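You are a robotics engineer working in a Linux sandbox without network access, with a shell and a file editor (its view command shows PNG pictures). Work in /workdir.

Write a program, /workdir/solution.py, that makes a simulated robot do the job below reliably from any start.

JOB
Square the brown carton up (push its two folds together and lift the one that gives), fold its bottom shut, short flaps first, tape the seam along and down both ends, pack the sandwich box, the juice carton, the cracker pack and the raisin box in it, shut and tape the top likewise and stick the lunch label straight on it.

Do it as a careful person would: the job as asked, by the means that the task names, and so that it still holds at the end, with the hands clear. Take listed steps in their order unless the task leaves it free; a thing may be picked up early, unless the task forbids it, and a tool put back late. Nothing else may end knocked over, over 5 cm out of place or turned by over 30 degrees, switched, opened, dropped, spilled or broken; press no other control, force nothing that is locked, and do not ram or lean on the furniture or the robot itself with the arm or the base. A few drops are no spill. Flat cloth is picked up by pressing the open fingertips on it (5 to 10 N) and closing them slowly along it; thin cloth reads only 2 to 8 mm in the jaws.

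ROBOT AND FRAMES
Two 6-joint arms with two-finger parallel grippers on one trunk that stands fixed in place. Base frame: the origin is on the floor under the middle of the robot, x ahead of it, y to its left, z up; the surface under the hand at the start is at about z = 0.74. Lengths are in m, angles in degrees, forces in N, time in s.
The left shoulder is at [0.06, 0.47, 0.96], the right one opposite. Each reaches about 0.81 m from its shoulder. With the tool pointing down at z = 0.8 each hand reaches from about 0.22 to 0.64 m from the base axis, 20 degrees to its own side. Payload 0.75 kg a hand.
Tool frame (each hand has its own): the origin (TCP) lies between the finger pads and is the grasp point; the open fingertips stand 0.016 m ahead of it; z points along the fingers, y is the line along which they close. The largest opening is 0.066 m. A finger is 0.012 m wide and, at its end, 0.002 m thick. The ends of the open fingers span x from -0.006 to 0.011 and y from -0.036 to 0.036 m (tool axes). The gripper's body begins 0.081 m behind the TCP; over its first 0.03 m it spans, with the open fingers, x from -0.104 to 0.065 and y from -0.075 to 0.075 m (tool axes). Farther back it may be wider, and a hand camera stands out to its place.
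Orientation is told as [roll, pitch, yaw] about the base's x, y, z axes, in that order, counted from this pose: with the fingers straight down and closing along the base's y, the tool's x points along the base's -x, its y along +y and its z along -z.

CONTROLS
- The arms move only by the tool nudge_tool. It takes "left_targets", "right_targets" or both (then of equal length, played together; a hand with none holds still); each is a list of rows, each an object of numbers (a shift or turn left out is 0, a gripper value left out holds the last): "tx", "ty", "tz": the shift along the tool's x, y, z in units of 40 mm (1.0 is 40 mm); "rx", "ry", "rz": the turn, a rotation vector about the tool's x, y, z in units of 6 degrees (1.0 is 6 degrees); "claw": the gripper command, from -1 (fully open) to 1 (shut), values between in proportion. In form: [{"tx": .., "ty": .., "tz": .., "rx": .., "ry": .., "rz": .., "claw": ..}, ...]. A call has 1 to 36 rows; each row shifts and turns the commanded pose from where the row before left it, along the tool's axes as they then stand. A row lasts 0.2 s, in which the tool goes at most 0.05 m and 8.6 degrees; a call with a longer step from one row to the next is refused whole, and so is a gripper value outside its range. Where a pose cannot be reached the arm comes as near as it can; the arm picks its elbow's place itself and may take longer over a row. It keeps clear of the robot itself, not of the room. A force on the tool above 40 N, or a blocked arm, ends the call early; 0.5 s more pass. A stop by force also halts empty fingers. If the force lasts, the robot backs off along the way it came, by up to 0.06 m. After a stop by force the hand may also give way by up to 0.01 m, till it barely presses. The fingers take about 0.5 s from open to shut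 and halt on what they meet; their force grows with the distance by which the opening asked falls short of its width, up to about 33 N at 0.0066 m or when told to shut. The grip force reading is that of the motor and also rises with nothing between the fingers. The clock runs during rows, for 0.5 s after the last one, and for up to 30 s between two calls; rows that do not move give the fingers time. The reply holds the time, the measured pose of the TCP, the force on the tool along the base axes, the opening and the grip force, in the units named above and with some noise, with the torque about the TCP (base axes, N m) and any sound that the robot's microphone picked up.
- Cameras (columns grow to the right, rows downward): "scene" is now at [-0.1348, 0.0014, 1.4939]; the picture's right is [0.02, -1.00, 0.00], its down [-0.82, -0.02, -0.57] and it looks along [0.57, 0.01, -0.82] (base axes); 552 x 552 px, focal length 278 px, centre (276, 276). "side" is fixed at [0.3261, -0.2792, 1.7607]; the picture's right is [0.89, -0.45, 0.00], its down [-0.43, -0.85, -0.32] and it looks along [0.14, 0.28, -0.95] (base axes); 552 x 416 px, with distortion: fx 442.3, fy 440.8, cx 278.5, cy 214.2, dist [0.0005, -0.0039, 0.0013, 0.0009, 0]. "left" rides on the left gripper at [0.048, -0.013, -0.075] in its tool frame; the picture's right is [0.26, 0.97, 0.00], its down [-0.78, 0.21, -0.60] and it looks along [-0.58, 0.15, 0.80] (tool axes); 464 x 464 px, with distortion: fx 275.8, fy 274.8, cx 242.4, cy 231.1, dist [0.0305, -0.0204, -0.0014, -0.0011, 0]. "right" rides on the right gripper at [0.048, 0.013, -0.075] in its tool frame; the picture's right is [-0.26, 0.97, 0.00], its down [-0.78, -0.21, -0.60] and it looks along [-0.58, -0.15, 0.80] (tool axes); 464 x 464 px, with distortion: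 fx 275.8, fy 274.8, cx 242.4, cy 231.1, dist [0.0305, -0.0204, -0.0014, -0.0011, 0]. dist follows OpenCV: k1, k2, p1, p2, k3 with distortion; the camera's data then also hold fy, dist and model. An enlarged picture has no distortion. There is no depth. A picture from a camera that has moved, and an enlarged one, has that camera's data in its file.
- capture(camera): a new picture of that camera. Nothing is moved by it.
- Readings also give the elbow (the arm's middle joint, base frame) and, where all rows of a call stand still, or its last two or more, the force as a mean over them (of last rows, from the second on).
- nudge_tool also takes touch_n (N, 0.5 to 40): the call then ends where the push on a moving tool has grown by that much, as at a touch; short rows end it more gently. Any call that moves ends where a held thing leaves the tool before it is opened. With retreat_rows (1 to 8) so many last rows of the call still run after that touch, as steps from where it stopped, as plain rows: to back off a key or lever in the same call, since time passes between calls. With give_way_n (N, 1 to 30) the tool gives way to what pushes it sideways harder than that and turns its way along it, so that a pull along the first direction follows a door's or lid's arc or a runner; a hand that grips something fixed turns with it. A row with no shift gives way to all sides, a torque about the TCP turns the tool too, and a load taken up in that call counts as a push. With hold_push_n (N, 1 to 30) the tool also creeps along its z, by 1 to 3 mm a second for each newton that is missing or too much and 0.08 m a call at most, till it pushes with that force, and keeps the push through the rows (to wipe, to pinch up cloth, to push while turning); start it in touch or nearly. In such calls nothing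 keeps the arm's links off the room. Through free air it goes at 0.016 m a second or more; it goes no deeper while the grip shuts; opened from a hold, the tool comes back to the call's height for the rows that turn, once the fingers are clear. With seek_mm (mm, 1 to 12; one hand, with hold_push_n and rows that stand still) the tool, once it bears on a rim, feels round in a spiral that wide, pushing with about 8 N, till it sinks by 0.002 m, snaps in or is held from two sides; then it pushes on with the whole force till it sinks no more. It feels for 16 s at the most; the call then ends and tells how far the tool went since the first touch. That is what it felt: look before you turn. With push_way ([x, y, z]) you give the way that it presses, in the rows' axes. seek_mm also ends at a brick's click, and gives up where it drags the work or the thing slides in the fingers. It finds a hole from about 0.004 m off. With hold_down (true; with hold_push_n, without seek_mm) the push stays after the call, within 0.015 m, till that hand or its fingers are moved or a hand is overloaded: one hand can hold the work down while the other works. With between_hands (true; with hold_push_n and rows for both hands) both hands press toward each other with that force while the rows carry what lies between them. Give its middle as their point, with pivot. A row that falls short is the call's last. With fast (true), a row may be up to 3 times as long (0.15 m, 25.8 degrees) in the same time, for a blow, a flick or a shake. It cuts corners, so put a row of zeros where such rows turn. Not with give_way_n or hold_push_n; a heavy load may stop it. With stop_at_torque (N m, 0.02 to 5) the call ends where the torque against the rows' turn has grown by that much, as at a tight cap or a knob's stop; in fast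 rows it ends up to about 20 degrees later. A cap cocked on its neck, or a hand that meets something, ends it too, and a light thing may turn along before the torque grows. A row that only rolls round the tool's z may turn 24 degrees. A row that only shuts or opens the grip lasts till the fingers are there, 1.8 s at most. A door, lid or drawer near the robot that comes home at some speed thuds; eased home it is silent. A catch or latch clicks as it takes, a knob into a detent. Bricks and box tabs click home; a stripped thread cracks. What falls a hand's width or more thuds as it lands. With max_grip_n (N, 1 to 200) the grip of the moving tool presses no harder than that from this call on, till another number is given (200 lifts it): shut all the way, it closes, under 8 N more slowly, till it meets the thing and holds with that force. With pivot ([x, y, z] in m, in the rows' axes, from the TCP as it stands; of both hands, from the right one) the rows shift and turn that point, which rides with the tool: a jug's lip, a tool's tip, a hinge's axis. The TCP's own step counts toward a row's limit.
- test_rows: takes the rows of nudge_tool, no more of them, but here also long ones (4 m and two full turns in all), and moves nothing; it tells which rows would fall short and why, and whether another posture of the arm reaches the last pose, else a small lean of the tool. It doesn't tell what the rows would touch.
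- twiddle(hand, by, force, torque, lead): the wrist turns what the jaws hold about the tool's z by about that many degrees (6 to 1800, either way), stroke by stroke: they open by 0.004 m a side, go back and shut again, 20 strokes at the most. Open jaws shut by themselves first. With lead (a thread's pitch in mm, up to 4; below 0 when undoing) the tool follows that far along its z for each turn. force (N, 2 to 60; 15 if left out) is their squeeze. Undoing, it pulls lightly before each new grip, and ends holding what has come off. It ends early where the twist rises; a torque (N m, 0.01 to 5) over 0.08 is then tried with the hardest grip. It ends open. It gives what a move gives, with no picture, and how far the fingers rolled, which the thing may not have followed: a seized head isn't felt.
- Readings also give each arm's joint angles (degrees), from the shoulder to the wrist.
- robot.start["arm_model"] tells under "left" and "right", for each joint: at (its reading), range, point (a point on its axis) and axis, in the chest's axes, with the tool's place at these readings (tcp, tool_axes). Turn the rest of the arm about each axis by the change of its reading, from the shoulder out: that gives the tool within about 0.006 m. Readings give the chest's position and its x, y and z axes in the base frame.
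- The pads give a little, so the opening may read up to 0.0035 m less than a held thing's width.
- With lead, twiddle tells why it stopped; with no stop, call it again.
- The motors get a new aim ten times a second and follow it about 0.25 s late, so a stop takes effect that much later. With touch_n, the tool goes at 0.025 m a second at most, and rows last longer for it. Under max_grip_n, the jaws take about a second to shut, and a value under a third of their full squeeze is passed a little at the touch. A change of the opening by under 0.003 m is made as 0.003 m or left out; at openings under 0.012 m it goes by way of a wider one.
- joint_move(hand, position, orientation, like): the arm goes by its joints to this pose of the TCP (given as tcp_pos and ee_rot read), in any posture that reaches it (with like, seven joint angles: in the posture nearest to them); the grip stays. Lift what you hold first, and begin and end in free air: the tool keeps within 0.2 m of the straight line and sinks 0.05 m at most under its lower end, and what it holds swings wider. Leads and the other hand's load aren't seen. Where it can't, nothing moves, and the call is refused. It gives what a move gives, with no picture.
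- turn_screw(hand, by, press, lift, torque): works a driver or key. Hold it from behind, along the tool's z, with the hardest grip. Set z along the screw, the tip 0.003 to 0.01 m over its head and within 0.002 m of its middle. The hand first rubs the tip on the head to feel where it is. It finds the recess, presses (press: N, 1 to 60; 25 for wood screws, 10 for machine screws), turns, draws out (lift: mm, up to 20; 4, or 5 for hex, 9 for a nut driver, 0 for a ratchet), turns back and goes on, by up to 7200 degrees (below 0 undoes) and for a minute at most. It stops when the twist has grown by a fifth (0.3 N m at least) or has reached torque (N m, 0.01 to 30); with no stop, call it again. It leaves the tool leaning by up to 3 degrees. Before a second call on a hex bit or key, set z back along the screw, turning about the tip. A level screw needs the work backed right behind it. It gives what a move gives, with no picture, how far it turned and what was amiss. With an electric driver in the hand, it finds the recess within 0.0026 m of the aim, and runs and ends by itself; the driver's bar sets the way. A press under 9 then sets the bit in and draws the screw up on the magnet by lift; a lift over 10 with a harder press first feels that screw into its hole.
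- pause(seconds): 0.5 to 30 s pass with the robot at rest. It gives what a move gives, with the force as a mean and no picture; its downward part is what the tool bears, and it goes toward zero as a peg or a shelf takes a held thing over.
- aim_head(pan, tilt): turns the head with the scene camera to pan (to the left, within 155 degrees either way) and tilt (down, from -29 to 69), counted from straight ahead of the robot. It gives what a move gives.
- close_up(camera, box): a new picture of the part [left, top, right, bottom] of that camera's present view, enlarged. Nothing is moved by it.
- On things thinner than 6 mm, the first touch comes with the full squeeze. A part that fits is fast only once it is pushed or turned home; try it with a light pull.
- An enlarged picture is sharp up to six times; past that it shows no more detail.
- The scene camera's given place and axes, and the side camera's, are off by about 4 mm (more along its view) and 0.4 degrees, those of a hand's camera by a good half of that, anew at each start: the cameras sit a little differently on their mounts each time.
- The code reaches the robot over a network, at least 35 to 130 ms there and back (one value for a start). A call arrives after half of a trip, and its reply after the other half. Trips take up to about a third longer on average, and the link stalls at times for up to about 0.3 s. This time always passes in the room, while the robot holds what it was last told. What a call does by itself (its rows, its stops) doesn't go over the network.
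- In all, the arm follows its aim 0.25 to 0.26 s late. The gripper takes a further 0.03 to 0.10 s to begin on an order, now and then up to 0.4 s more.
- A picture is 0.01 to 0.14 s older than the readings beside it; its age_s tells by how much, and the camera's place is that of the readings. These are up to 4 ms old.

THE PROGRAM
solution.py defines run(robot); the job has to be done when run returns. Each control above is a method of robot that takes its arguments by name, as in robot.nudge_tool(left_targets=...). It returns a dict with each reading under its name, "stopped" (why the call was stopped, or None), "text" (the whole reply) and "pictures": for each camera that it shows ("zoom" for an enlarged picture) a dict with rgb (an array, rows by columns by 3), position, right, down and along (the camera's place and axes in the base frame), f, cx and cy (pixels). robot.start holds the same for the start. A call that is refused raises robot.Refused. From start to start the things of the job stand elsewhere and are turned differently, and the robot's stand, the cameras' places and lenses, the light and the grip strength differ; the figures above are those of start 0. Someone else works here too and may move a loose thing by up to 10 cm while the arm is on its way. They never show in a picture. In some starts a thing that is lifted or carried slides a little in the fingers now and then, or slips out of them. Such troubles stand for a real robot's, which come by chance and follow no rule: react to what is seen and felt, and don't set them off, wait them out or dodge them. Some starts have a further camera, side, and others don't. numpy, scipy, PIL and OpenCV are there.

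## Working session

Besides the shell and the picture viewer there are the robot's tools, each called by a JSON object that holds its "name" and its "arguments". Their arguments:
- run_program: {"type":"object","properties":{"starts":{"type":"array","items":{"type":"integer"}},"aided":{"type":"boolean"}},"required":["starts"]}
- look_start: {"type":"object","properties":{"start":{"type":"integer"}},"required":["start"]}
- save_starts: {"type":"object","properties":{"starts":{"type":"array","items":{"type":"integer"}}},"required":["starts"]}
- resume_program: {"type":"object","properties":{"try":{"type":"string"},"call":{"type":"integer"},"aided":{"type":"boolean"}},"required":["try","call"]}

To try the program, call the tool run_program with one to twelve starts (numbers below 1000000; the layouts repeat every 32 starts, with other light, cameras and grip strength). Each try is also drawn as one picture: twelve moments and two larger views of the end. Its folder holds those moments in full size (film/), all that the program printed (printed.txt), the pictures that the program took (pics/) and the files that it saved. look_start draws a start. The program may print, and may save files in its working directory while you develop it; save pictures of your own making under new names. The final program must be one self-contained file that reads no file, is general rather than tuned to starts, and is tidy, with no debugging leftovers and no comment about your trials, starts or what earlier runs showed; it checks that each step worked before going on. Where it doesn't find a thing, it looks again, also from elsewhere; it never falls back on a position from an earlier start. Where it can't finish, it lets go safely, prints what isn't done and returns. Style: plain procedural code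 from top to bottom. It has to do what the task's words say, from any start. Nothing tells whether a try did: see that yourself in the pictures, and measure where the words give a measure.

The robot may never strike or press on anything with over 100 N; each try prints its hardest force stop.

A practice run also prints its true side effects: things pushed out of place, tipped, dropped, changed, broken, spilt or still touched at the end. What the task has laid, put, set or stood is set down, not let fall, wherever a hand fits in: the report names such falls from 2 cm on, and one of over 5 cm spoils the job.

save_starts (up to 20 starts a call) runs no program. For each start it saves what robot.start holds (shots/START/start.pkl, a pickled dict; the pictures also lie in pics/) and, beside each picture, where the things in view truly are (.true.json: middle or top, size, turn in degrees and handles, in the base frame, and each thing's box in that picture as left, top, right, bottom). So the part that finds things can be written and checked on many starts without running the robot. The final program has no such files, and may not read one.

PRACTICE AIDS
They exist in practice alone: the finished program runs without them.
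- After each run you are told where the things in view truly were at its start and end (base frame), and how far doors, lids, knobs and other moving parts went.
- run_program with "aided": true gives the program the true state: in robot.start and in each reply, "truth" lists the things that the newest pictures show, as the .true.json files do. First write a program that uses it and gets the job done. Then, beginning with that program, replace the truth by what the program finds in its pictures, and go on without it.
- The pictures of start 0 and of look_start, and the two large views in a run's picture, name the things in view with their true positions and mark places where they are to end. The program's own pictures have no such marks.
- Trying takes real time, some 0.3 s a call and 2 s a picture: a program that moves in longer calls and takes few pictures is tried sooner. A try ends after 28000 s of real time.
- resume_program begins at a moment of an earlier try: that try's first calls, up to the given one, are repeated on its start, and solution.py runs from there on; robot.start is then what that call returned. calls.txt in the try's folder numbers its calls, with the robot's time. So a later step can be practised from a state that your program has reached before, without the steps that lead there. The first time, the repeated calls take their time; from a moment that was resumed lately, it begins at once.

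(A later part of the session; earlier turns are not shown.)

```bash
cd /workdir && cat src/00_base.py
```

```text
"""Square up, tape, pack, shut and label a lunch carton with two arms."""
import cv2
import numpy as np
from scipy.ndimage import map_coordinates
from scipy.spatial.transform import Rotation

X, Y, Z = np.eye(3)
TABLE = 0.74
HANDS = ("left", "right")
SIDE = {"left": -1, "right": 1}
S = {}  # what the program knows: readings, commands, calibration


class Trouble(Exception):
    """A step cannot be done."""


# ---------------------------------------------------------------- geometry

def sind(a):
    return np.sin(np.radians(a))


def cosd(a):
    return np.cos(np.radians(a))


def atand(y, x):
    return np.degrees(np.arctan2(y, x))


def wrap(a, period=360):
    return (a + period / 2) % period - period / 2


def norm(v):
    return float(np.linalg.norm(v))


def unit(v):
    return np.asarray(v, float) / norm(v)


def vec(*v):
    return np.array(v, float)


def rx(a):
    c, s = cosd(a), sind(a)
    return np.array([[1, 0, 0], [0, c, -s], [0, s, c]])


def ry(a):
    c, s = cosd(a), sind(a)
    return np.array([[c, 0, s], [0, 1, 0], [-s, 0, c]])


def rz(a):
    c, s = cosd(a), sind(a)
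    return np.array([[c, -s, 0], [s, c, 0], [0, 0, 1]])


def turn(rotvec):
    return Rotation.from_rotvec(rotvec, degrees=True).as_matrix()


def rotvec(R):
    return Rotation.from_matrix(R).as_rotvec(degrees=True)


def heading(azimuth, tilt=90):
    """A direction at this azimuth, tilted this far from straight down."""
    return vec(cosd(azimuth) * sind(tilt), sind(azimuth) * sind(tilt), -cosd(tilt))


def axes(z, x=None, y=None):
    """Tool axes with the fingers along z, and x or y as near as can be to the given one."""
    z = unit(z)
    if y is not None:
        x = np.cross(y, z)
    x = unit(x - z * np.dot(x, z))
    return np.column_stack([x, np.cross(z, x), z])


def tip_at(point, R):
    """The tool pose that has the fingertips at this point."""
    return point - 0.016 * R[:, 2], R


def blend(a, b, t):
    return a[0] + (b[0] - a[0]) * t, a[1] @ turn(rotvec(a[1].T @ b[1]) * t)


def compose(a, b):
    return a[0] + a[1] @ b[0], a[1] @ b[1]


def inverse(a):
    return -a[1].T @ a[0], a[1].T


def shifted(pose, by):
    return pose[0] + by, pose[1]


# -------------------------------------------------------------- kinematics

DOWN = np.diag([-1.0, 1.0, -1.0])
Q_LOW = vec(-175, -104, 2, -175, -105, -175)
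Q_HIGH = vec(175, 70, 178, 175, 126, 175)
UPPER_ARM = vec(0.05955, 0, 0.3)
FOREARM, HAND = 0.3, 0.1997
SAG = vec(0, 0.11, 0.09, 0.5, 0.2, 0.5)  # degrees per N m of the arm's own weight
GIVE = vec(0.76, 0.22, 0.24, 0.65, 0.2, 5.5)  # degrees per N m from outside
FRICTION = vec(0.08, 0.66, 0.4, 0.14, 0.18, 0.12)  # degrees by which a moving joint trails


def shoulder(hand):
    return vec(0.06, -0.47 * SIDE[hand], 0.96)


def bearing(hand, point):
    d = point - shoulder(hand)
    return atand(d[1], d[0])


def links(hand, q):
    """The joints' axes and places, and the tool's pose."""
    s = SIDE[hand]
    waist = rz(s * q[0])
    upper = waist @ ry(q[1])
    fore = upper @ ry(q[2])
    fork = fore @ rz(s * q[3])
    R = fork @ ry(q[4]) @ rz(s * q[5])
    top = shoulder(hand)
    elbow = top + upper @ UPPER_ARM
    wrist = elbow + FOREARM * fore[:, 2]
    axis = np.array([s * Z, waist[:, 1], waist[:, 1], s * fore[:, 2], fork[:, 1], s * R[:, 2]])
    return axis, np.array([top, top, elbow, wrist, wrist, wrist]), (wrist + HAND * R[:, 2], R)


def forward(hand, q):
    return links(hand, q)[2]


def arm_angles(hand, wrist):
    """The first three joint angles that put the wrist here, or as near as the arm reaches."""
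    d, upper = wrist - shoulder(hand), norm(UPPER_ARM)
    c = np.clip((d @ d - upper ** 2 - FOREARM ** 2) / (2 * upper * FOREARM), -1, 1)
    bend, crook = np.degrees(np.arccos(c)), atand(UPPER_ARM[0], UPPER_ARM[2])
    lift = atand(np.hypot(d[0], d[1]), d[2]) - atand(FOREARM * sind(bend), upper + FOREARM * c) - crook
    return vec(SIDE[hand] * atand(d[1], d[0]), lift, bend + crook)


def postures(hand, pose, margin=0.0):
    """The sets of joint angles that reach this pose."""
    s, wrist = SIDE[hand], pose[0] - HAND * pose[1][:, 2]
    if norm(wrist - shoulder(hand)) > norm(UPPER_ARM) + FOREARM:
        return []
    arm = arm_angles(hand, wrist)
    M = (rz(s * arm[0]) @ ry(arm[1] + arm[2])).T @ pose[1]
    pitch = np.degrees(np.arccos(np.clip(M[2, 2], -1, 1)))
    both = [vec(*arm, s * atand(f * M[1, 2], f * M[0, 2]), f * pitch, s * atand(f * M[2, 1], -f * M[2, 0])) for f in (1, -1)]
    return [q for q in both if np.all(q > Q_LOW + margin) and np.all(q < Q_HIGH - margin)]


def nearest_posture(hand, pose, like):
    found = postures(hand, pose)
    if not found:
        raise Trouble(f"the {hand} hand cannot reach {np.round(pose[0], 3)}")
    return min(found, key=lambda q: np.abs(q - like).sum())


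def ease(hand, poses):
    """The posture from which the arm best follows these poses, and how many degrees it has to spare."""
    best = (None, -90)
    for first in postures(hand, poses[0]):
        way = [first]
        for pose in poses[1:]:
            way += sorted(postures(hand, pose), key=lambda q: np.abs(q - way[-1]).sum())[:1]
        if len(way) == len(poses):
            way = np.array(way)
            jump = np.abs(np.diff(way, axis=0)).max(initial=0)
            spare = min((way - Q_LOW).min(), (Q_HIGH - way).min(), np.abs(way[:, 4]).min() - 10, way[:, 2].min() - 20, 70 - jump)
            best = max(best, (first, min(spare, 25) - np.abs(way[:, [3, 5]]).mean() / 20), key=lambda b: b[1])
    return best


def droop(hand, q):
    """How far the joints give way under the arm's weight and its load."""
    axis, at, (p, R) = links(hand, q)
    top, elbow, wrist = at[1], at[2], at[3]
    masses = [(1, 0.8, top + 0.75 * (elbow - top)), (2, 1.11, elbow + 0.49 * (wrist - elbow)),
              (4, 0.53, wrist + 0.058 * R[:, 2]), (5, 0.59, wrist + R @ vec(-0.024, 0, 0.112))]
    torque = np.zeros(6)
    for last, mass, centre in masses:
        torque[:last + 1] += (np.cross(centre - at, -9.81 * mass * Z) * axis).sum(1)[:last + 1]
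    mass, centre = S["load"][hand]
    outside = np.cross(p + R @ centre - at, -9.81 * mass * Z) - np.cross(p + R @ S["point"][hand] - at, S["push"][hand])
    return SAG * torque + GIVE * (outside * axis).sum(1)


# ------------------------------------------------------------------ motion

def call(name, **arguments):
    reply = getattr(S["robot"], name)(**arguments)
    if "left_tcp_pos" in reply:
        S["reading"] = reply
    return reply


def read_joints(hand):
    return np.delete(S["reading"][hand + "_joint angles"], 2)


def read_pose(hand):
    r = S["reading"]
    return np.array(r[hand + "_tcp_pos"]), Rotation.from_euler("xyz", r[hand + "_ee_rot"], degrees=True).as_matrix() @ DOWN


def corrected(hand, q, pose, offset):
    """A pose as read, put right by the offsets of the joints."""
    return compose(compose(forward(hand, q + offset), inverse(forward(hand, q))), pose)


def pose_of(hand):
    """Where the tool truly is."""
    return corrected(hand, read_joints(hand), read_pose(hand), S["offset"][hand])


def aim_of(hand):
    """Where the tool was last meant to be."""
    return forward(hand, S["aim"][hand])


def width_of(hand):
    return S["reading"][hand + "_gripper_width"]


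def force_on(hand):
    return np.array(S["reading"][hand + "_ft_force"])


def begin(robot):
    S.update(robot=robot, reading=robot.start, aim={}, sent={}, lean={}, load={}, offset={}, mount={}, trim={},
             push={}, point={}, order={}, lost={}, things={}, at={}, held={}, holding=None, head=np.zeros(6), view=None)
    for hand in HANDS:
        S["offset"][hand], S["mount"][hand], S["trim"][hand] = np.zeros(6), np.zeros(6), np.zeros(6)
        S["load"][hand], S["point"][hand] = (0.0, np.zeros(3)), 0.016 * Z
        take_stock(hand)


def take_stock(hand):
    """Start afresh from where the arm has come to rest."""
    S["aim"][hand] = read_joints(hand) + S["offset"][hand]
    S["sent"][hand], S["lean"][hand], S["push"][hand] = read_pose(hand), np.zeros(6), np.zeros(3)
    S["order"][hand], S["lost"][hand] = read_joints(hand), True


def command_for(hand, q):
    """The joint command that brings the arm truly to q, against sag and friction."""
    order = q - S["offset"][hand] - droop(hand, q) + S["trim"][hand]
    S["lean"][hand] = np.clip(S["lean"][hand] + (order - S["order"][hand]) / 0.15, -1, 1)
    S["aim"][hand], S["order"][hand] = q, order
    return np.clip(order + FRICTION * S["lean"][hand], Q_LOW + 0.2, Q_HIGH - 0.2)


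def swing(hand, q):
    """Go by the joints; this also tells the arm its command anew after a stop."""
    order = command_for(hand, q)
    p, R = forward(hand, order)
    angles = Rotation.from_matrix(R @ DOWN).as_euler("xyz", degrees=True)
    reply = call("joint_move", hand=hand, position=p.tolist(), orientation=angles.tolist(),
                 like=np.insert(order, 2, 0).tolist())
    S["sent"][hand], S["lost"][hand] = (p, R), False
    if reply["stopped"]:
        raise stop(reply["stopped"])


def stop(why):
    for hand in HANDS:
        take_stock(hand)
    return Trouble("a hand was stopped: " + why[:90])


def wake(hand):
    if S["lost"][hand]:
        swing(hand, S["aim"][hand])


def row_count(a, b, speed, spin):
    return int(np.ceil(max(norm(b[0] - a[0]) / speed, norm(rotvec(a[1].T @ b[1])) / spin) / 0.2 - 1e-6))


def move(left=None, right=None, speed=0.12, spin=32, rest=0, grip=None, push=None, least=1, **options):
    """Take one hand or both through these poses on straight lines, pushing with the given forces."""
    ways = {h: [w] if isinstance(w, tuple) else list(w) for h, w in zip(HANDS, (left, right)) if w is not None}
    for h in ways:
        wake(h)
    steps = {h: [] for h in ways}
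    last = {h: aim_of(h) for h in ways}
    for goals in zip(*ways.values()):
        n = max([least] + [row_count(last[h], g, speed, spin) for h, g in zip(ways, goals)])
        for h, g in zip(ways, goals):
            steps[h] += [blend(last[h], g, (k + 1) / n) for k in range(n)]
            last[h] = g
    joints, orders = {}, {}
    for h in ways:
        joints[h] = [S["aim"][h]]
        for pose in steps[h]:
            joints[h].append(nearest_posture(h, pose, joints[h][-1]))
    for h in ways:
        orders[h] = []
        pushes = np.linspace(S["push"][h], (push or {}).get(h, S["push"][h]), len(joints[h]))
        for q, S["push"][h] in zip(joints[h][1:], pushes[1:]):
            orders[h].append(forward(h, command_for(h, q)))
        orders[h] += orders[h][-1:] * rest
    play(orders, grip or {}, options)


def play(orders, grip, options):
    lines = {h: [S["sent"][h]] for h in orders}
    for goals in zip(*orders.values()):
        n = max([1] + [row_count(lines[h][-1], g, 0.24, 42) for h, g in zip(orders, goals)])
        for h, g in zip(orders, goals):
            lines[h] += [blend(lines[h][-1], g, (k + 1) / n) for k in range(n)]
    total = len(next(iter(lines.values()))) - 1
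    for first in range(0, total, 36):
        parts = {h: line[first:first + 37] for h, line in lines.items()}
        targets = {h + "_targets": [as_row(a, b, grip.get(h)) for a, b in zip(part, part[1:])] for h, part in parts.items()}
        reply = call("nudge_tool", **targets, **options)
        if reply["stopped"] or "out of reach" in reply["text"]:
            raise stop(reply["stopped"] or "out of reach")
        for h, part in parts.items():
            S["sent"][h] = part[-1]


def as_row(a, b, opening):
    step = np.r_[a[1].T @ (b[0] - a[0]) / 0.04, rotvec(a[1].T @ b[1]) / 6]
    row = dict(zip(("tx", "ty", "tz", "rx", "ry", "rz"), step.tolist()))
    if opening is not None:
        row["claw"] = float(np.clip(1 - 2 * opening / 0.066, -1, 1))
    return row


def go(hand, way, grip=None, push=None, **options):
    move(**{hand: way}, grip=None if grip is None else {hand: grip}, push=None if push is None else {hand: push}, **options)


def step(hand, by, **options):
    go(hand, shifted(aim_of(hand), by), **options)


def jaws(hand, opening, rows=3, **options):
    """Open or shut the fingers to this width; returns the width they have come to."""
    call("nudge_tool", **{hand + "_targets": [as_row(S["sent"][hand], S["sent"][hand], opening)] * rows}, **options)
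    return width_of(hand)



# ------------------------------------------------------ ways through free air

CORNERS = np.array([[i, j, k] for i in (0, 1) for j in (0, 1) for k in (0, 1)], float)
GRIPPER = np.vstack([np.linspace(a, b, 4) * (1, s, 1) for s in (-1, 1) for a, b in (
    ((0, 0, 16), (20, 20, -50)), ((0, 36, 16), (20, 55, -50)), ((0, 36, 16), (-20, 55, -50)), ((20, 76, -74), (20, 10, -74)),
    ((-20, 76, -74), (-20, 10, -74)), ((20, 76, -98), (-20, 76, -98)), ((65, 24, -70), (65, 24, -90)),
    ((-50, 22, -110), (-104, 22, -96)), ((-113, 22, -120), (-60, 22, -137)), ((35, 35, -110), (35, 35, -205)),
    ((-35, 35, -110), (-35, 35, -205)))]) / 1000
FURNITURE = [((vec(0, 0, TABLE - 1), np.eye(3)), vec(2, 2, 1))]
BODY = [((vec(-0.81, 0, -0.165), np.eye(3)), vec(1, 2, 1))] + [((vec(0.06, y, 0.83), np.eye(3)), vec(0.11, 0.09, 0.085)) for y in (-0.47, 0.47)]
HOME = {h: vec(0.22, -0.42 * SIDE[h], 1.24) for h in HANDS}  # a place for the wrist that is clear of everything


def placed(pose, points):
    return pose[0] + points @ pose[1].T


def lattice(low, high):
    """Points all over a box."""
    return np.stack(np.meshgrid(*[np.linspace(a, b, int((b - a) / 0.03) + 2) for a, b in zip(low, high)]), -1).reshape(-1, 3)


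def mark(name, pose, low, high):
    """Note a box, given in the axes of this pose, that the arms have to keep clear of."""
    S["things"][name] = (compose(pose, (np.add(low, high) / 2, np.eye(3))), np.subtract(high, low) / 2)


def take_up(hand, name, points, load=(0.0, np.zeros(3))):
    """Note that this hand holds a thing that takes up these points in the tool's axes."""
    S["holding"], S["held"], S["load"][hand] = name, {hand: points}, load
    S["things"].pop(name, None)


def let_go(hand):
    S["holding"], S["held"], S["load"][hand] = None, {}, (0.0, np.zeros(3))


def gap_to(points, boxes):
    """The least distance of the points from these boxes, each given by its pose and half sides."""
    least = 1.0
    for (p, R), half in boxes:
        out = np.abs((points - p) @ R) - half
        least = min(least, (np.linalg.norm(np.maximum(out, 0), axis=1) + np.minimum(out.max(1), 0)).min())
    return least


def clearance(hand, q):
    _, at, pose = links(hand, q)
    forearm = np.linspace(at[2], at[3], 5) - 0.035 * Z
    points = np.vstack([placed(pose, GRIPPER), placed(pose, S["held"].get(hand, GRIPPER[:1])), forearm])
    return gap_to(points, FURNITURE + BODY + list(S["things"].values()))


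def wrist_of(hand, q):
    return links(hand, q)[1][3]


def leg(hand, a, b):
    """Postures on the way from a to b, the wrist on a straight line and its joints turning evenly."""
    first, last = wrist_of(hand, a), wrist_of(hand, b)
    count = int(max(np.abs(b - a).max() / 7, norm(last - first) / 0.035)) + 1
    return [np.r_[arm_angles(hand, first + (last - first) * t), (a + (b - a) * t)[3:]] for t in np.arange(1, count + 1) / count]


def route(hand, start, end):
    """The shortest chain of legs that keeps clear of the things, by way of raised postures where needed."""
    stops = [start, end]
    for q in (start, end):
        out = [wrist_of(hand, q) - shoulder(hand) + up * Z for up in (0.06, 0.12, 0.2)]
        wrists = [shoulder(hand) + d * min(1, 0.53 / norm(d)) for d in out] + [HOME[hand]]
        stops += [np.r_[arm_angles(hand, w), q[3:]] for w in wrists]
    gaps = [clearance(hand, q) for q in stops]
    queue, done = [(0, 0, [])], set()
    while True:
        queue.sort(key=lambda entry: entry[0])
        cost, at, legs = queue.pop(0)
        if at == 1:
            return legs
        if at in done:
            continue
        done.add(at)
        for to in set(range(len(stops))) - done:
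            way = leg(hand, stops[at], stops[to])
            need = min(0.03, gaps[at] - 0.003 if at == 0 else 1, gaps[to] - 0.003 if to == 1 else 1)
            short = max(0, need - min(clearance(hand, q) for q in way))
            queue.append((cost + len(way) + 2 + 10000 * short, to, legs + way))


def travel(hand, end, grip=None):
    """Go through free air to this posture; the wrist is flipped only at home."""
    wake(hand)
    start = S["aim"][hand]
    S["push"][hand] = np.zeros(3)
    if start[4] * end[4] < 0:
        home = arm_angles(hand, HOME[hand])
        travel(hand, np.r_[home, start[3:]], grip)
        start = np.r_[home, end[3:]]
        swing(hand, start)
    play({hand: [forward(hand, command_for(hand, q)) for q in route(hand, start, end)]}, {hand: grip}, {})


def approach(hand, poses, grip=None):
    """Travel to the first of these poses, in the posture from which the arm best follows the rest."""
    q, spare = ease(hand, poses)
    if q is None:
        raise Trouble(f"the {hand} hand cannot reach {np.round(poses[-1][0], 3)}")
    travel(hand, q, grip)


def park(*hands, grip=None):
    for hand in hands:
        home = np.r_[arm_angles(hand, HOME[hand]), 0, 100, 0]
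        if np.abs(S["aim"][hand] - home).max() > 5:
            travel(hand, home, grip)



def lack(room, wanted):
    return max(0.0, wanted - room) ** 2 * 1e4


def crowding(points, wanted=0.02):
    """A penalty for points that come near the robot's body or a thing other than the carton."""
    return lack(gap_to(points, BODY + [box for name, box in S["things"].items() if name != "carton"]), wanted)


def strain(hand, poses):
    """A penalty for poses at the limits of the arm, or with little room round the hand."""
    stretch = max(norm(p - HAND * R[:, 2] - shoulder(hand)) for p, R in poses)
    points = np.vstack([placed(pose, GRIPPER) for pose in poses])
    return lack(0.54 - stretch, 0.015) + lack(ease(hand, poses)[1] / 1000, 0.005) + crowding(points)
```

```bash
cd /workdir && cat src/10_vision.py src/20_flat.py src/30_things.py
```

```text
# ----------------------------------------------------------------- cameras

LENS = vec(0.048, 0, -0.075)  # about where a hand's camera sits in its tool frame


def project(cam, points):
    d = np.asarray(points, float) - cam["position"]
    depth = np.maximum(d @ cam["along"], 0.01)
    x, y = d @ cam["right"] / depth, d @ cam["down"] / depth
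    if cam.get("dist") is not None:
        k1, k2, p1, p2, _ = cam["dist"]
        r = np.minimum(x * x + y * y, 1.5)
        gain = 1 + k1 * r + k2 * r * r
        x, y = x * gain + 2 * p1 * x * y + p2 * (r + 2 * x * x), y * gain + p1 * (r + 2 * y * y) + 2 * p2 * x * y
    return np.stack([cam["cx"] + cam["f"] * x, cam["cy"] + cam.get("fy", cam["f"]) * y], -1)


def ray(cam, pixels):
    pixels = np.asarray(pixels, float)
    x = x0 = (pixels[..., 0] - cam["cx"]) / cam["f"]
    y = y0 = (pixels[..., 1] - cam["cy"]) / cam.get("fy", cam["f"])
    if cam.get("dist") is not None:
        k1, k2, p1, p2, _ = cam["dist"]
        for _ in range(3):
            r = x * x + y * y
            gain = 1 + k1 * r + k2 * r * r
            x, y = (x0 - 2 * p1 * x * y - p2 * (r + 2 * x * x)) / gain, (y0 - p1 * (r + 2 * y * y) - 2 * p2 * x * y) / gain
    return np.multiply.outer(x, cam["right"]) + np.multiply.outer(y, cam["down"]) + cam["along"]


def on_level(cam, pixels, z):
    d = ray(cam, pixels)
    return cam["position"] + d * ((z - cam["position"][2]) / d[..., 2])[..., None]


def carried(cam, by):
    """The camera, moved by a rigid motion."""
    turned = {k: by[1] @ cam[k] for k in ("right", "down", "along")}
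    return dict(cam, position=by[0] + by[1] @ cam["position"], **turned)


def remounted(cam, error):
    """The camera, shifted and turned in its own axes."""
    A = np.column_stack([cam["right"], cam["down"], cam["along"]])
    R = turn(A @ error[3:])
    return carried(cam, (cam["position"] - R @ cam["position"] + A @ error[:3], R))


def hand_camera(raw, offset, mount):
    hand, q = raw["hand"], raw["joints"]
    return remounted(carried(raw, compose(forward(hand, q + offset), inverse(forward(hand, q)))), mount)


def raw_hand_picture(hand):
    picture = call("capture", camera=hand)["pictures"][hand]
    return dict(picture, hand=hand, joints=read_joints(hand))


def hand_picture(hand):
    return hand_camera(raw_hand_picture(hand), S["offset"][hand], S["mount"][hand])


def aim_head(pan, tilt):
    call("aim_head", pan=pan, tilt=tilt)
    S["view"] = call("capture", camera="scene")["pictures"]["scene"]


def raw_head_picture(point, radius):
    view = S["view"]
    half = int(np.clip(radius * view["f"] / ((point - view["position"]) @ view["along"]), 20, 270))
    u, v = np.clip(project(view, point), half, np.array(view["rgb"].shape[1::-1]) - half).astype(int).tolist()
    return call("close_up", camera="scene", box=[u - half, v - half, u + half, v + half])["pictures"]["zoom"]


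def head_picture(point, radius):
    """An enlarged picture from the head of what lies round this point."""
    return remounted(raw_head_picture(point, radius), S["head"])


def shades(cam):
    """Per pixel: how far red outweighs blue, how far it outweighs green, and the brightness."""
    if "shades" not in cam:
        f = cv2.GaussianBlur(cam["rgb"].astype(np.float32), (0, 0), 0.7)
        total = f.sum(2) + 12
        cam["shades"] = (f[..., 0] - f[..., 2]) / total, (f[..., 0] - f[..., 1]) / total, total / 3
    return cam["shades"]


def slab(origin, a, b, c):
    return origin + CORNERS @ np.array([a, b, c])


def cover(cam, solids):
    """The pixels that these convex solids take up."""
    mask = np.zeros(cam["rgb"].shape[:2], np.uint8)
    for solid in solids:
        hull = cv2.convexHull(np.clip(np.round((project(cam, solid) - 0.5) * 8), -3e4, 3e4).astype(np.int32))
        cv2.fillConvexPoly(mask, hull, 1, shift=3)
    return mask > 0


def grown(mask, by):
    kernel = cv2.getStructuringElement(cv2.MORPH_ELLIPSE, (2 * abs(by) + 1,) * 2)
    return (cv2.dilate if by > 0 else cv2.erode)(mask.astype(np.uint8), kernel) > 0


def outline(cam, solids, spacing=5):
    """Points on the outline of the solids: a function that gives them in space, their pixels and their normals."""
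    height, width = cam["rgb"].shape[:2]
    sides, owner, share, normals = [], [], [], []
    for k, corners in enumerate(project(cam, solids)):
        hull = cv2.convexHull(corners.astype(np.float32), returnPoints=False).ravel()
        a = corners[hull]
        d = np.roll(a, -1, 0) - a
        length = np.linalg.norm(d, axis=1) + 1e-9
        n = np.c_[d[:, 1], -d[:, 0]] / length[:, None]
        n *= np.sign(((a - corners.mean(0)) * n).sum(1))[:, None]
        sides.append((n, (a * n).sum(1)))
        for i, count in enumerate((np.minimum(length, 600) / spacing).astype(int)):
            owner += [(k, hull[i], hull[(i + 1) % len(hull)])] * count
            share += [(j + 0.5) / count for j in range(count)]
            normals += [n[i]] * count
    owner, share, normals = np.array(owner, int).reshape(-1, 3), np.array(share)[:, None], np.array(normals).reshape(-1, 2)

    def in_space(s):
        return s[owner[:, 0], owner[:, 1]] * (1 - share) + s[owner[:, 0], owner[:, 2]] * share

    pixels = project(cam, in_space(solids))
    keep = (pixels.min(1) > 3) & (pixels[:, 0] < width - 3) & (pixels[:, 1] < height - 3)
    for k, (n, reach) in enumerate(sides):
        keep &= (((pixels + 0.4 * normals) @ n.T - reach).max(1) > 0) | (owner[:, 0] == k)
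    owner, share = owner[keep], share[keep]
    return in_space, pixels[keep], normals[keep]


def edge_offsets(inside, usable, pixels, normals, reach):
    """How far along each normal `inside` turns negative, and whether it does so within reach."""
    s = np.arange(-reach - 3, reach + 3.01, 0.5)
    at = pixels[:, None] + normals[:, None] * s[None, :, None] - 0.5
    at = [at[..., 1], at[..., 0]]
    v = map_coordinates(inside, at, order=1, mode="nearest")
    ok = map_coordinates(usable.astype(np.float32), at, order=1) > 0.9
    here, there = v[:, 6:-7], v[:, 7:-6]
    edge = (here > 0) & (there <= 0) & (v[:, :-13] > 0) & (v[:, 13:] < 0) & ok[:, :-13] & ok[:, 13:] & ok[:, 6:-7]
    offset = s[6:-7] + 0.5 * here / np.maximum(here - there, 1e-6)
    best = np.arange(len(v)), np.where(edge, np.abs(offset), 1e3).argmin(1)
    return offset[best], edge[best]


def fit_outlines(views, start, spread, reaches, mean=None):
    """Adjust numbers till model outlines lie on the edges seen.

    A view is (model, inside, usable, numbers): model(x) gives a camera and solids and depends on x[numbers].
    Returns the numbers and, per view, the share and the count of outline points that found their edge.
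    """
    x, spread = np.array(start, float), np.array(spread, float)
    mean = x.copy() if mean is None else mean
    for reach in reaches:
        blocks = []
        for model, inside, usable, numbers in views:
            in_space, pixels, normals = outline(*model(x))
            offset, found = edge_offsets(inside, usable, pixels, normals, reach)
            slopes = np.zeros((len(pixels), len(x)))
            for i in numbers:
                cam, solids = model(x + np.eye(len(x))[i] * spread[i] / 100)
                slopes[:, i] = ((project(cam, in_space(solids)) - pixels) * normals).sum(1) * 100
            blocks.append((slopes[found], offset[found], usable[pixels[:, 1].astype(int), pixels[:, 0].astype(int)].sum()))
        J, r, d = np.vstack([b[0] for b in blocks]), np.concatenate([b[1] for b in blocks]), np.zeros(len(x))
        for _ in range(8):
            w = 1 / (1 + ((r - J @ d) / max(0.8, reach / 6)) ** 2) ** 2 / 9
            d = np.linalg.solve(J.T @ (J * w[:, None]) + np.eye(len(x)), J.T @ (w * r) - (x - mean) / spread)
        x += d * spread
    hits = np.array([(np.abs(offset - slopes @ d) < 1.8).sum() for slopes, offset, _ in blocks])
    return x, hits / np.maximum([b[2] for b in blocks], 1), hits


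def card_colour(cam, solids):
    """`inside` and `usable` for brown card, from the colours on and round the solids."""
    warm, red, light = shades(cam)
    body = cover(cam, solids)
    on = body & (light > 0.45 * np.percentile(light, 85))
    if on.sum() < 50:
        return np.full(warm.shape, -1, np.float32), np.zeros(warm.shape, bool)
    level = np.median(light[on])
    around = grown(body, 30) & ~body & (light > 0.9 * level)
    plain = np.percentile(warm[around], 30) if around.any() else 0.03
    card = max(np.median(warm[on]), plain + 0.05)
    return warm - (card + plain) / 2, (light > 0.4 * level) & (red < np.median(red[on]) + 0.09)


def plan_view(cam, centre, half, z, scale):
    """The picture redrawn from above for things at height z, and the place of each of its pixels."""
    dy, dx = np.meshgrid(np.arange(half[1], -half[1], -scale), np.arange(half[0], -half[0], -scale))
    places = np.dstack([centre[0] + dx, centre[1] + dy, np.full_like(dx, z)])
    at = (project(cam, places) - 0.5).astype(np.float32)
    return {"rgb": cv2.remap(cam["rgb"], at[..., 0], at[..., 1], cv2.INTER_LINEAR)}, places


def blobs(mask, least):
    count, labels, stats, _ = cv2.connectedComponentsWithStats(mask.astype(np.uint8), connectivity=4)
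    order = sorted(range(1, count), key=lambda k: -stats[k, cv2.CC_STAT_AREA])
    return [labels == k for k in order if stats[k, cv2.CC_STAT_AREA] >= least]


def bounding_box(points):
    """Middle, long side, short side and the long side's direction of the least rectangle round these places."""
    (x, y), (a, b), angle = cv2.minAreaRect((points[:, :2] * 1000).astype(np.float32))
    return vec(x, y, 0) / 1000, max(a, b) / 1000, min(a, b) / 1000, angle if a >= b else angle + 90


# the range of hues, and the least saturation at each of them
COLOURS = {"red": ((-16, 11), (0.28, 0.28)), "orange": ((12, 28), (0.33, 0.33)), "yellow": ((34, 42, 46, 76), (0.62, 0.55, 0.14, 0.14)),
           "blue": ((-155, -125), (0.27, 0.27)), "green": ((105, 160), (0.25, 0.25)), "tape": ((20, 40), (0.56, 0.56)),
           "card": ((20, 46), (0.2, 0.2))}


def hsv(cam):
    """Hue, saturation and brightness, with the colour cast taken out and the whitest things at about 1."""
    if "hsv" not in cam:
        f = cv2.GaussianBlur(cam["rgb"].astype(np.float32), (0, 0), 0.7) + 1
        top, light = f.max(2), np.percentile(f.max(2), 90)
        plain = (f.min(2) > 0.75 * top) & (top > 0.5 * light) & (top < 250)
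        white = np.median(f[plain] / top[plain, None], 0) if plain.sum() > 500 else np.ones(3)
        hue, saturation, value = cv2.split(cv2.cvtColor((f / white / light).astype(np.float32), cv2.COLOR_RGB2HSV))
        cam["hsv"] = wrap(hue), saturation, value
    return cam["hsv"]


def colour(cam, name):
    hue, saturation, value = hsv(cam)
    return ((saturation > np.interp(hue, *COLOURS[name], left=2, right=2)) & (value > 0.13)).astype(np.float32)


def under(cam, weights, solids):
    """The sum of the weights over the pixels that these convex solids take up, and the count of those pixels."""
    points = project(cam, solids) - 0.5
    low = np.clip(np.floor(points.min((0, 1))), 0, weights.shape[::-1]).astype(int)
    high = np.clip(np.ceil(points.max((0, 1))) + 1, 0, weights.shape[::-1]).astype(int)
    if np.any(high <= low):
        return 0.0, 1
    mask = np.zeros((high - low)[::-1], np.uint8)
    for corners in np.clip(np.round((points - low) * 8), -3e4, 3e4).astype(np.int32):
        cv2.fillConvexPoly(mask, cv2.convexHull(corners), 1, shift=3)
    count = cv2.countNonZero(mask)
    return cv2.mean(weights[low[1]:high[1], low[0]:high[0]], mask)[0] * count, max(count, 1)


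def share(cam, weights, solids):
    total, count = under(cam, weights, solids)
    return total / count


def climb(score, start, steps, rounds=5):
    """The numbers near the start that score best, by a pattern search with ever smaller steps."""
    x, best = np.array(start, float), score(np.array(start, float))
    for size in 0.5 ** np.arange(rounds):
        for _ in range(12):
            before = best
            for d in np.diag(steps)[np.array(steps) > 0] * size:
                for sign in (1, -1):
                    value = score(x + sign * d)
                    if value > best:
                        x, best = x + sign * d, value
                        break
            if best == before:
                break
    return x, best


def scattered(cam, mask, near, radius, spacing):
    """Places round this one and level with it, so far apart, that are seen on the mask."""
    offsets = np.arange(-radius, radius + 1e-6, spacing)
    plan = near + np.stack(np.meshgrid(offsets, offsets, [0]), -1).reshape(-1, 3)
    at = project(cam, plan) - 0.5
    return plan[(map_coordinates(mask, [at[:, 1], at[:, 0]], order=1) > 0.5) & (np.linalg.norm(plan - near, axis=1) <= radius)]


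def best_of(score, starts, steps, keep=3):
    """Climb from the most promising starts."""
    return max([climb(score, x, steps, 3) for x in sorted(starts, key=score)[-keep:]], key=lambda found: found[1], default=(None, -9))


def views_of(hand, point, radius):
    """Pictures of what lies round this point: from the head, and then from a hand above it."""
    yield head_picture(point, radius)
    park(*HANDS)
    yield head_picture(point, radius)
    for azimuth, tilt in ((0, 15), (-40, 35), (40, 35)):
        way = heading(bearing(hand, point) + azimuth, tilt)
        R = axes(way, x=-Z) @ axes(vec(-0.58, -0.15 * SIDE[hand], 0.8), x=X).T
        q = ease(hand, [(point - 0.42 * way - R @ LENS, R)])[0]
        if q is not None:
            travel(hand, q)
            yield hand_picture(hand)


def seek(name, find, hand, point, radius):
    for cam in views_of(hand, point, radius):
        found = find(cam)
        if found is not None:
            return found
    raise Trouble(f"the {name} is not to be seen")


# ------------------------------------------- the flat carton and calibration

LONG, SHORT, HIGH, FLAP, CARD = 0.21, 0.15, 0.101, 0.077, 0.004
UPRIGHT = vec(0, 0, 90, 0, 90, 0)  # a posture with the forearm unrolled


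def flat_solids(x, y, yaw, angle=2):
    """The carton lying on a long wall, its short walls raised so far; yaw runs from its left fold to its right one."""
    short, long, solids = SHORT * vec(cosd(angle), 0, sind(angle)), LONG * X, []
    left, thick = vec(-0.18, 0, CARD), CARD * vec(-sind(angle), 0, cosd(angle))
    for start, along, across, half in ((-0.18 * X, long, CARD * Z, 0.1275), ((0.03 - thick[0]) * X, short, thick, 0.1235),
                                       (left, short, thick, 0.1235), (left + short, long, CARD * Z, 0.1275)):
        solids.append(slab(start - HIGH / 2 * Y, along, HIGH * Y, across))
        solids.append(slab(start + 0.003 * unit(along) - half * Y, along - 0.006 * unit(along), 2 * half * Y, across))
    return np.array(solids) @ rz(yaw).T + vec(x, y, TABLE)


def rough_flat_carton(cam):
    """The flat carton as the largest even brown rectangle on the table."""
    plan, places = plan_view(cam, vec(0.42, -0.03), (0.32, 0.42), TABLE + 0.01, 0.003)
    warm, red, light = shades(plan)
    bright = light > 0.75 * np.percentile(light, 90)
    table = np.percentile(warm[bright], 25)
    best = None
    for step_up in (0.04, 0.07, 0.1):
        brown = (warm > table + step_up) & (red < 0.72 * warm + 0.02) & (light > 0.5 * np.percentile(light, 90))
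        brown = grown(grown(grown(brown, 2), -14), 12)
        for blob in blobs(brown, 3000)[:2]:
            middle, a, b, angle = bounding_box(places[blob])
            miss = abs(a - 0.357) + abs(b - 0.252)
            if best is None or miss < best[0]:
                best = miss, vec(middle[0], middle[1], wrap(angle + 90, 180) - 90)
    return best[1] if best and best[0] < 0.14 else None


def find_flat_carton():
    for _ in range(3):
        raw = raw_head_picture(vec(0.42, -0.03, TABLE), 0.36)
        cam = remounted(raw, S["head"])
        guess = rough_flat_carton(cam)
        if guess is not None:
            view = (lambda x: (cam, flat_solids(*x)), *card_colour(cam, flat_solids(*guess)), range(3))
            x, agreement, _ = fit_outlines([view], guess, (0.03, 0.03, 10), (30, 20, 10, 5, 3))
            if agreement[0] > 0.3:
                return x, raw
        park(*HANDS)
    raise Trouble("the flat carton is not to be seen")


def calibration_poses(hand, middle):
    """Well-spread postures of the wrist from which the hand's camera has the whole carton in view."""
    s = SIDE[hand]
    sight = vec(-0.44, -0.19 * s, 0.88)
    options = []
    for azimuth in range(-180, 180, 30):
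        for tilt in (15, 35, 50):
            way = heading(bearing(hand, middle) + azimuth, tilt)
            for roll in range(0, 360, 45):
                R = axes(way, x=Z + 0.01 * X) @ rz(roll) @ axes(sight, x=X).T
                pose = (middle - 0.4 * way - R @ LENS, R)
                if 0.2 < pose[0][0] < 0.5 and pose[0][2] > 0.92 and s * pose[0][1] < 0.1 and R[2, 2] < 0.1:
                    options += [(q, pose) for q in postures(hand, pose, 8) if abs(q[3]) < 100 and abs(q[4]) > 20 and q[2] > 40]
    chosen = []
    for wish in ((0, 80, 0), (70, 60, 90), (-20, 60, 140), (-70, 50, -30), (0, 45, -120), (40, -45, 60)):
        chosen.append(min(options, key=lambda o: norm((o[0][3:] - wish) * (1, 1.3, 0.6))))
    return chosen


def calibrate():
    """Find the offsets of the joints and of the cameras by looking at the flat carton with all of them."""
    park(*HANDS)
    aim_head(0, 50)
    flat, raw = find_flat_carton()
    shots = {}
    for hand in HANDS + HANDS:
        if hand in shots:
            continue
        pictures = []
        for q, pose in calibration_poses(hand, vec(flat[0], flat[1], TABLE)):
            travel(hand, q)
            pictures.append(raw_hand_picture(hand))
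        park(hand)
        before, (flat, raw) = flat, find_flat_carton()
        if norm((flat - before) * (1, 1, 0.003)) < 0.004:
            shots[hand] = (flat, raw, pictures)
    if len(shots) < 2:
        raise Trouble("the carton does not lie still")
    solve_calibration(shots)


def solve_calibration(shots):
    spread = np.r_[[0.004] * 3, [0.4] * 3, np.tile(np.r_[0.02, 0.02, 3, 1, 0.5, 0.5, 3, 1.5, 3, [0.0023] * 3, [0.25] * 3], 2)]
    start, views = np.zeros(36), []
    for k, (hand, (flat, raw, pictures)) in zip((6, 21), shots.items()):
        start[k:k + 3] = flat
        solids = flat_solids(*flat)
        views.append((lambda x, k=k, raw=raw: (remounted(raw, x[:6]), flat_solids(*x[k:k + 3])),
                      *card_colour(raw, solids), [*range(6), *range(k, k + 3)]))
        for p in pictures:
            views.append((lambda x, k=k, p=p: (hand_camera(p, x[k + 3:k + 9], x[k + 9:k + 15]), flat_solids(*x[k:k + 3])),
                          *card_colour(p, solids), range(k, k + 15)))
    x, agreement, _ = fit_outlines(views, start, spread, (40, 30, 18, 10, 5, 3, 3))
    if np.median(agreement) < 0.5:
        raise Trouble("the cameras do not agree about the carton")
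    S["head"] = x[:6]
    for k, hand in zip((6, 21), shots):
        S["offset"][hand], S["mount"][hand] = x[k + 3:k + 9], x[k + 9:k + 15]
        S["aim"][hand] = S["aim"][hand] + S["offset"][hand]
    S["carton"] = np.r_[x[21:24], 2]
    note("calibrated", np.median(agreement))


# --------------------------------------------------------- the loose things

def block(centre, sides):
    return (centre + (CORNERS - 0.5) * sides)[None]


def drum(x, y, radius, low, high):
    return np.array([[(x + radius * cosd(a), y + radius * sind(a), z) for a in range(0, 360, 18) for z in (low, high)]])


def lying(x, z):
    """The pose of a thing from its place and yaw on the table."""
    return vec(x[0], x[1], z), rz(x[2])


def numbers_of(pose):
    return vec(pose[0][0], pose[0][1], atand(pose[1][1, 0], pose[1][0, 0]))


PACKS = {"sandwich box": ("yellow", vec(0.125, 0.052, 0.04)), "juice carton": ("orange", vec(0.118, 0.047, 0.038)),
         "cracker pack": ("blue", vec(0.1, 0.045, 0.028)), "raisin box": ("red", vec(0.062, 0.042, 0.022))}
TRAY_TOP, GUN_LEVEL, LABEL_LEVEL = TABLE + 0.004, TABLE + 0.029, TABLE + 0.075
LEFT_SIDE, RIGHT_SIDE = vec(0.42, 0.33, TABLE), vec(0.43, -0.33, TABLE)
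ROLLER, ROLLER_RADIUS = vec(0.141, -0.047, 0), 0.012
HANDLE = block(vec(-0.093, -0.017, 0), (0.128, 0.02, 0.03))
ROLL, HUB = drum(0.033, 0.0105, 0.054, -0.023, 0.025), drum(0.033, 0.0105, 0.037, 0.024, 0.025)
LABEL, LABEL_BAND = block(0 * X, (0.114, 0.076, 0)), block(0.045 * X, (0.024, 0.076, 0))


def settle(cam, parts, pose, steps=(0.004, 0.004, 2)):
    """The pose on the table, near this one, at which the solids of all parts best cover their weights."""
    def score(x):
        return sum(under(cam, weights, placed(lying(x, pose[0][2]), solids))[0] for weights, solids in parts)

    return lying(climb(score, numbers_of(pose), steps)[0], pose[0][2])


def stands_out(cam, mask, pose, solid, margin):
    """How much more of the mask lies on the solid than on and round it."""
    wider = solid + np.sign(solid - solid.mean(1)) * (margin, margin, 0)
    return share(cam, mask, placed(pose, solid)) - share(cam, mask, placed(pose, wider))


def pack_mask(cam, name, near):
    """The patches of a pack's colour and of about its size, their white stripes and letters filled in."""
    mask = np.zeros(cam["rgb"].shape[:2], bool)
    for patch in blobs(colour(cam, PACKS[name][0]), 30):
        if bounding_box(on_level(cam, np.argwhere(patch)[::3, ::-1], near[2]))[1] < 0.21:
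            mask |= patch
    stripe = int(min(0.012 * cam["f"] / norm(near - cam["position"]), 35))
    return grown(grown(mask, stripe), -stripe).astype(np.float32)


def find_pack(cam, name, near, radius):
    solid = block(0 * X, PACKS[name][1])
    near = vec(near[0], near[1], TRAY_TOP + PACKS[name][1][2] / 2)
    own = pack_mask(cam, name, near)
    starts = [vec(p[0], p[1], yaw) for p in scattered(cam, own, near, radius, 0.014) for yaw in range(0, 180, 30)]
    x, score = best_of(lambda x: stands_out(cam, own, lying(x, near[2]), solid, 0.018), starts, (0.008, 0.008, 8))
    return settle(cam, [(own - 0.3, solid)], lying(x, near[2])) if score > 0.25 else None


def note_pack(name, pose):
    S["at"][name] = pose
    mark(name, pose, -PACKS[name][1] / 2, PACKS[name][1] / 2)


def look_for_packs():
    """Find the one blue thing, and then the other packs and the tray beside it."""
    blue = seek("cracker pack", lambda cam: find_pack(cam, "cracker pack", LEFT_SIDE, 0.36), "left", LEFT_SIDE, 0.34)[0]
    for name in PACKS:
        note_pack(name, seek(name, lambda cam: find_pack(cam, name, blue, 0.18), "left", blue, 0.24))
    a, b = S["at"]["sandwich box"][0], S["at"]["raisin box"][0]
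    mark("tray", lying([*(a + b)[:2] / 2, atand(*(a - b)[1::-1])], TABLE), (-0.148, -0.085, 0), (0.152, 0.085, 0.01))


def gun_parts(cam):
    red, tape = colour(cam, "red"), colour(cam, "tape")
    return [(2 * red - 1, HANDLE), (red - 0.5, HUB), (np.maximum(red, tape) - 0.5, ROLL)]


def find_gun(cam):
    red, tape = colour(cam, "red"), colour(cam, "tape")

    def score(x):
        pose = lying(x, GUN_LEVEL)
        return stands_out(cam, red, pose, HANDLE, 0.02) + share(cam, red, placed(pose, HUB)) / 2 + share(cam, tape, placed(pose, ROLL))

    handles = scattered(cam, red, vec(0.35, -0.28, GUN_LEVEL), 0.3, 0.016)
    x, best = best_of(score, [vec(*(p - rz(yaw) @ HANDLE[0].mean(0))[:2], yaw) for p in handles for yaw in range(-150, -20, 15)], (0.008, 0.008, 4))
    return settle(cam, gun_parts(cam), lying(x, GUN_LEVEL)) if best > 1.15 else None


def note_gun(pose):
    S["at"]["gun"] = pose
    mark("gun", pose, (-0.03, -0.06, -0.029), (0.154, 0.065, 0.029))
    mark("gun handle", pose, (-0.157, -0.027, -0.029), (-0.03, -0.007, 0.015))


def look_for_gun():
    near = seek("tape gun", find_gun, "right", RIGHT_SIDE, 0.33)
    cam = head_picture(near[0], 0.18)
    note_gun(settle(cam, gun_parts(cam), near))


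def label_parts(cam):
    green = colour(cam, "green")
    return [(np.maximum(green, hsv(cam)[2] > 0.68) - 0.5, LABEL), (green - 0.5, LABEL_BAND)]


def find_label(cam, near, radius, yaws=range(-75, 76, 15)):
    """The label lying level with this place; its x runs from the white end to the green one."""
    parts, bands = label_parts(cam), scattered(cam, colour(cam, "green"), near, radius, 0.01)
    starts = [vec(*(p - 0.045 * heading(yaw))[:2], yaw) for p in bands for yaw in yaws]
    x, score = best_of(lambda x: sum(share(cam, weights, placed(lying(x, near[2]), solid)) for weights, solid in parts), starts, (0.006, 0.006, 6))
    return settle(cam, parts, lying(x, near[2])) if score > 0.45 else None


def look_for_feeder():
    near = seek("label", lambda cam: find_label(cam, vec(0.53, -0.3, LABEL_LEVEL), 0.3), "right", RIGHT_SIDE, 0.33)
    cam = head_picture(near[0], 0.11)
    S["at"]["label"] = settle(cam, label_parts(cam), near)
    mark("feeder", S["at"]["label"], (-0.057, -0.06, -0.075), (0.086, 0.06, 0.001))


def look_for_table_edge():
    """Find where the bright table top begins in front of the robot, and keep the work off its back."""
    plan, places = plan_view(head_picture(vec(0.3, 0, TABLE), 0.45), vec(0.3, 0), (0.14, 0.4), TABLE, 0.003)
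    light = shades(plan)[2]
    bright = (light > 0.8 * np.percentile(light[:15], 85)).mean(1) > 0.1
    S["edge"] = places[np.argmin(np.r_[bright[:-1], False]), 0, 0]
    mark("back", (vec(max(0.6, S["edge"] + 0.38), 0, TABLE), np.eye(3)), (0, -0.2, 0), (0.3, 0.25, 0.27))


def survey():
    look_for_table_edge()
    look_for_packs()
    look_for_gun()
    look_for_feeder()
```

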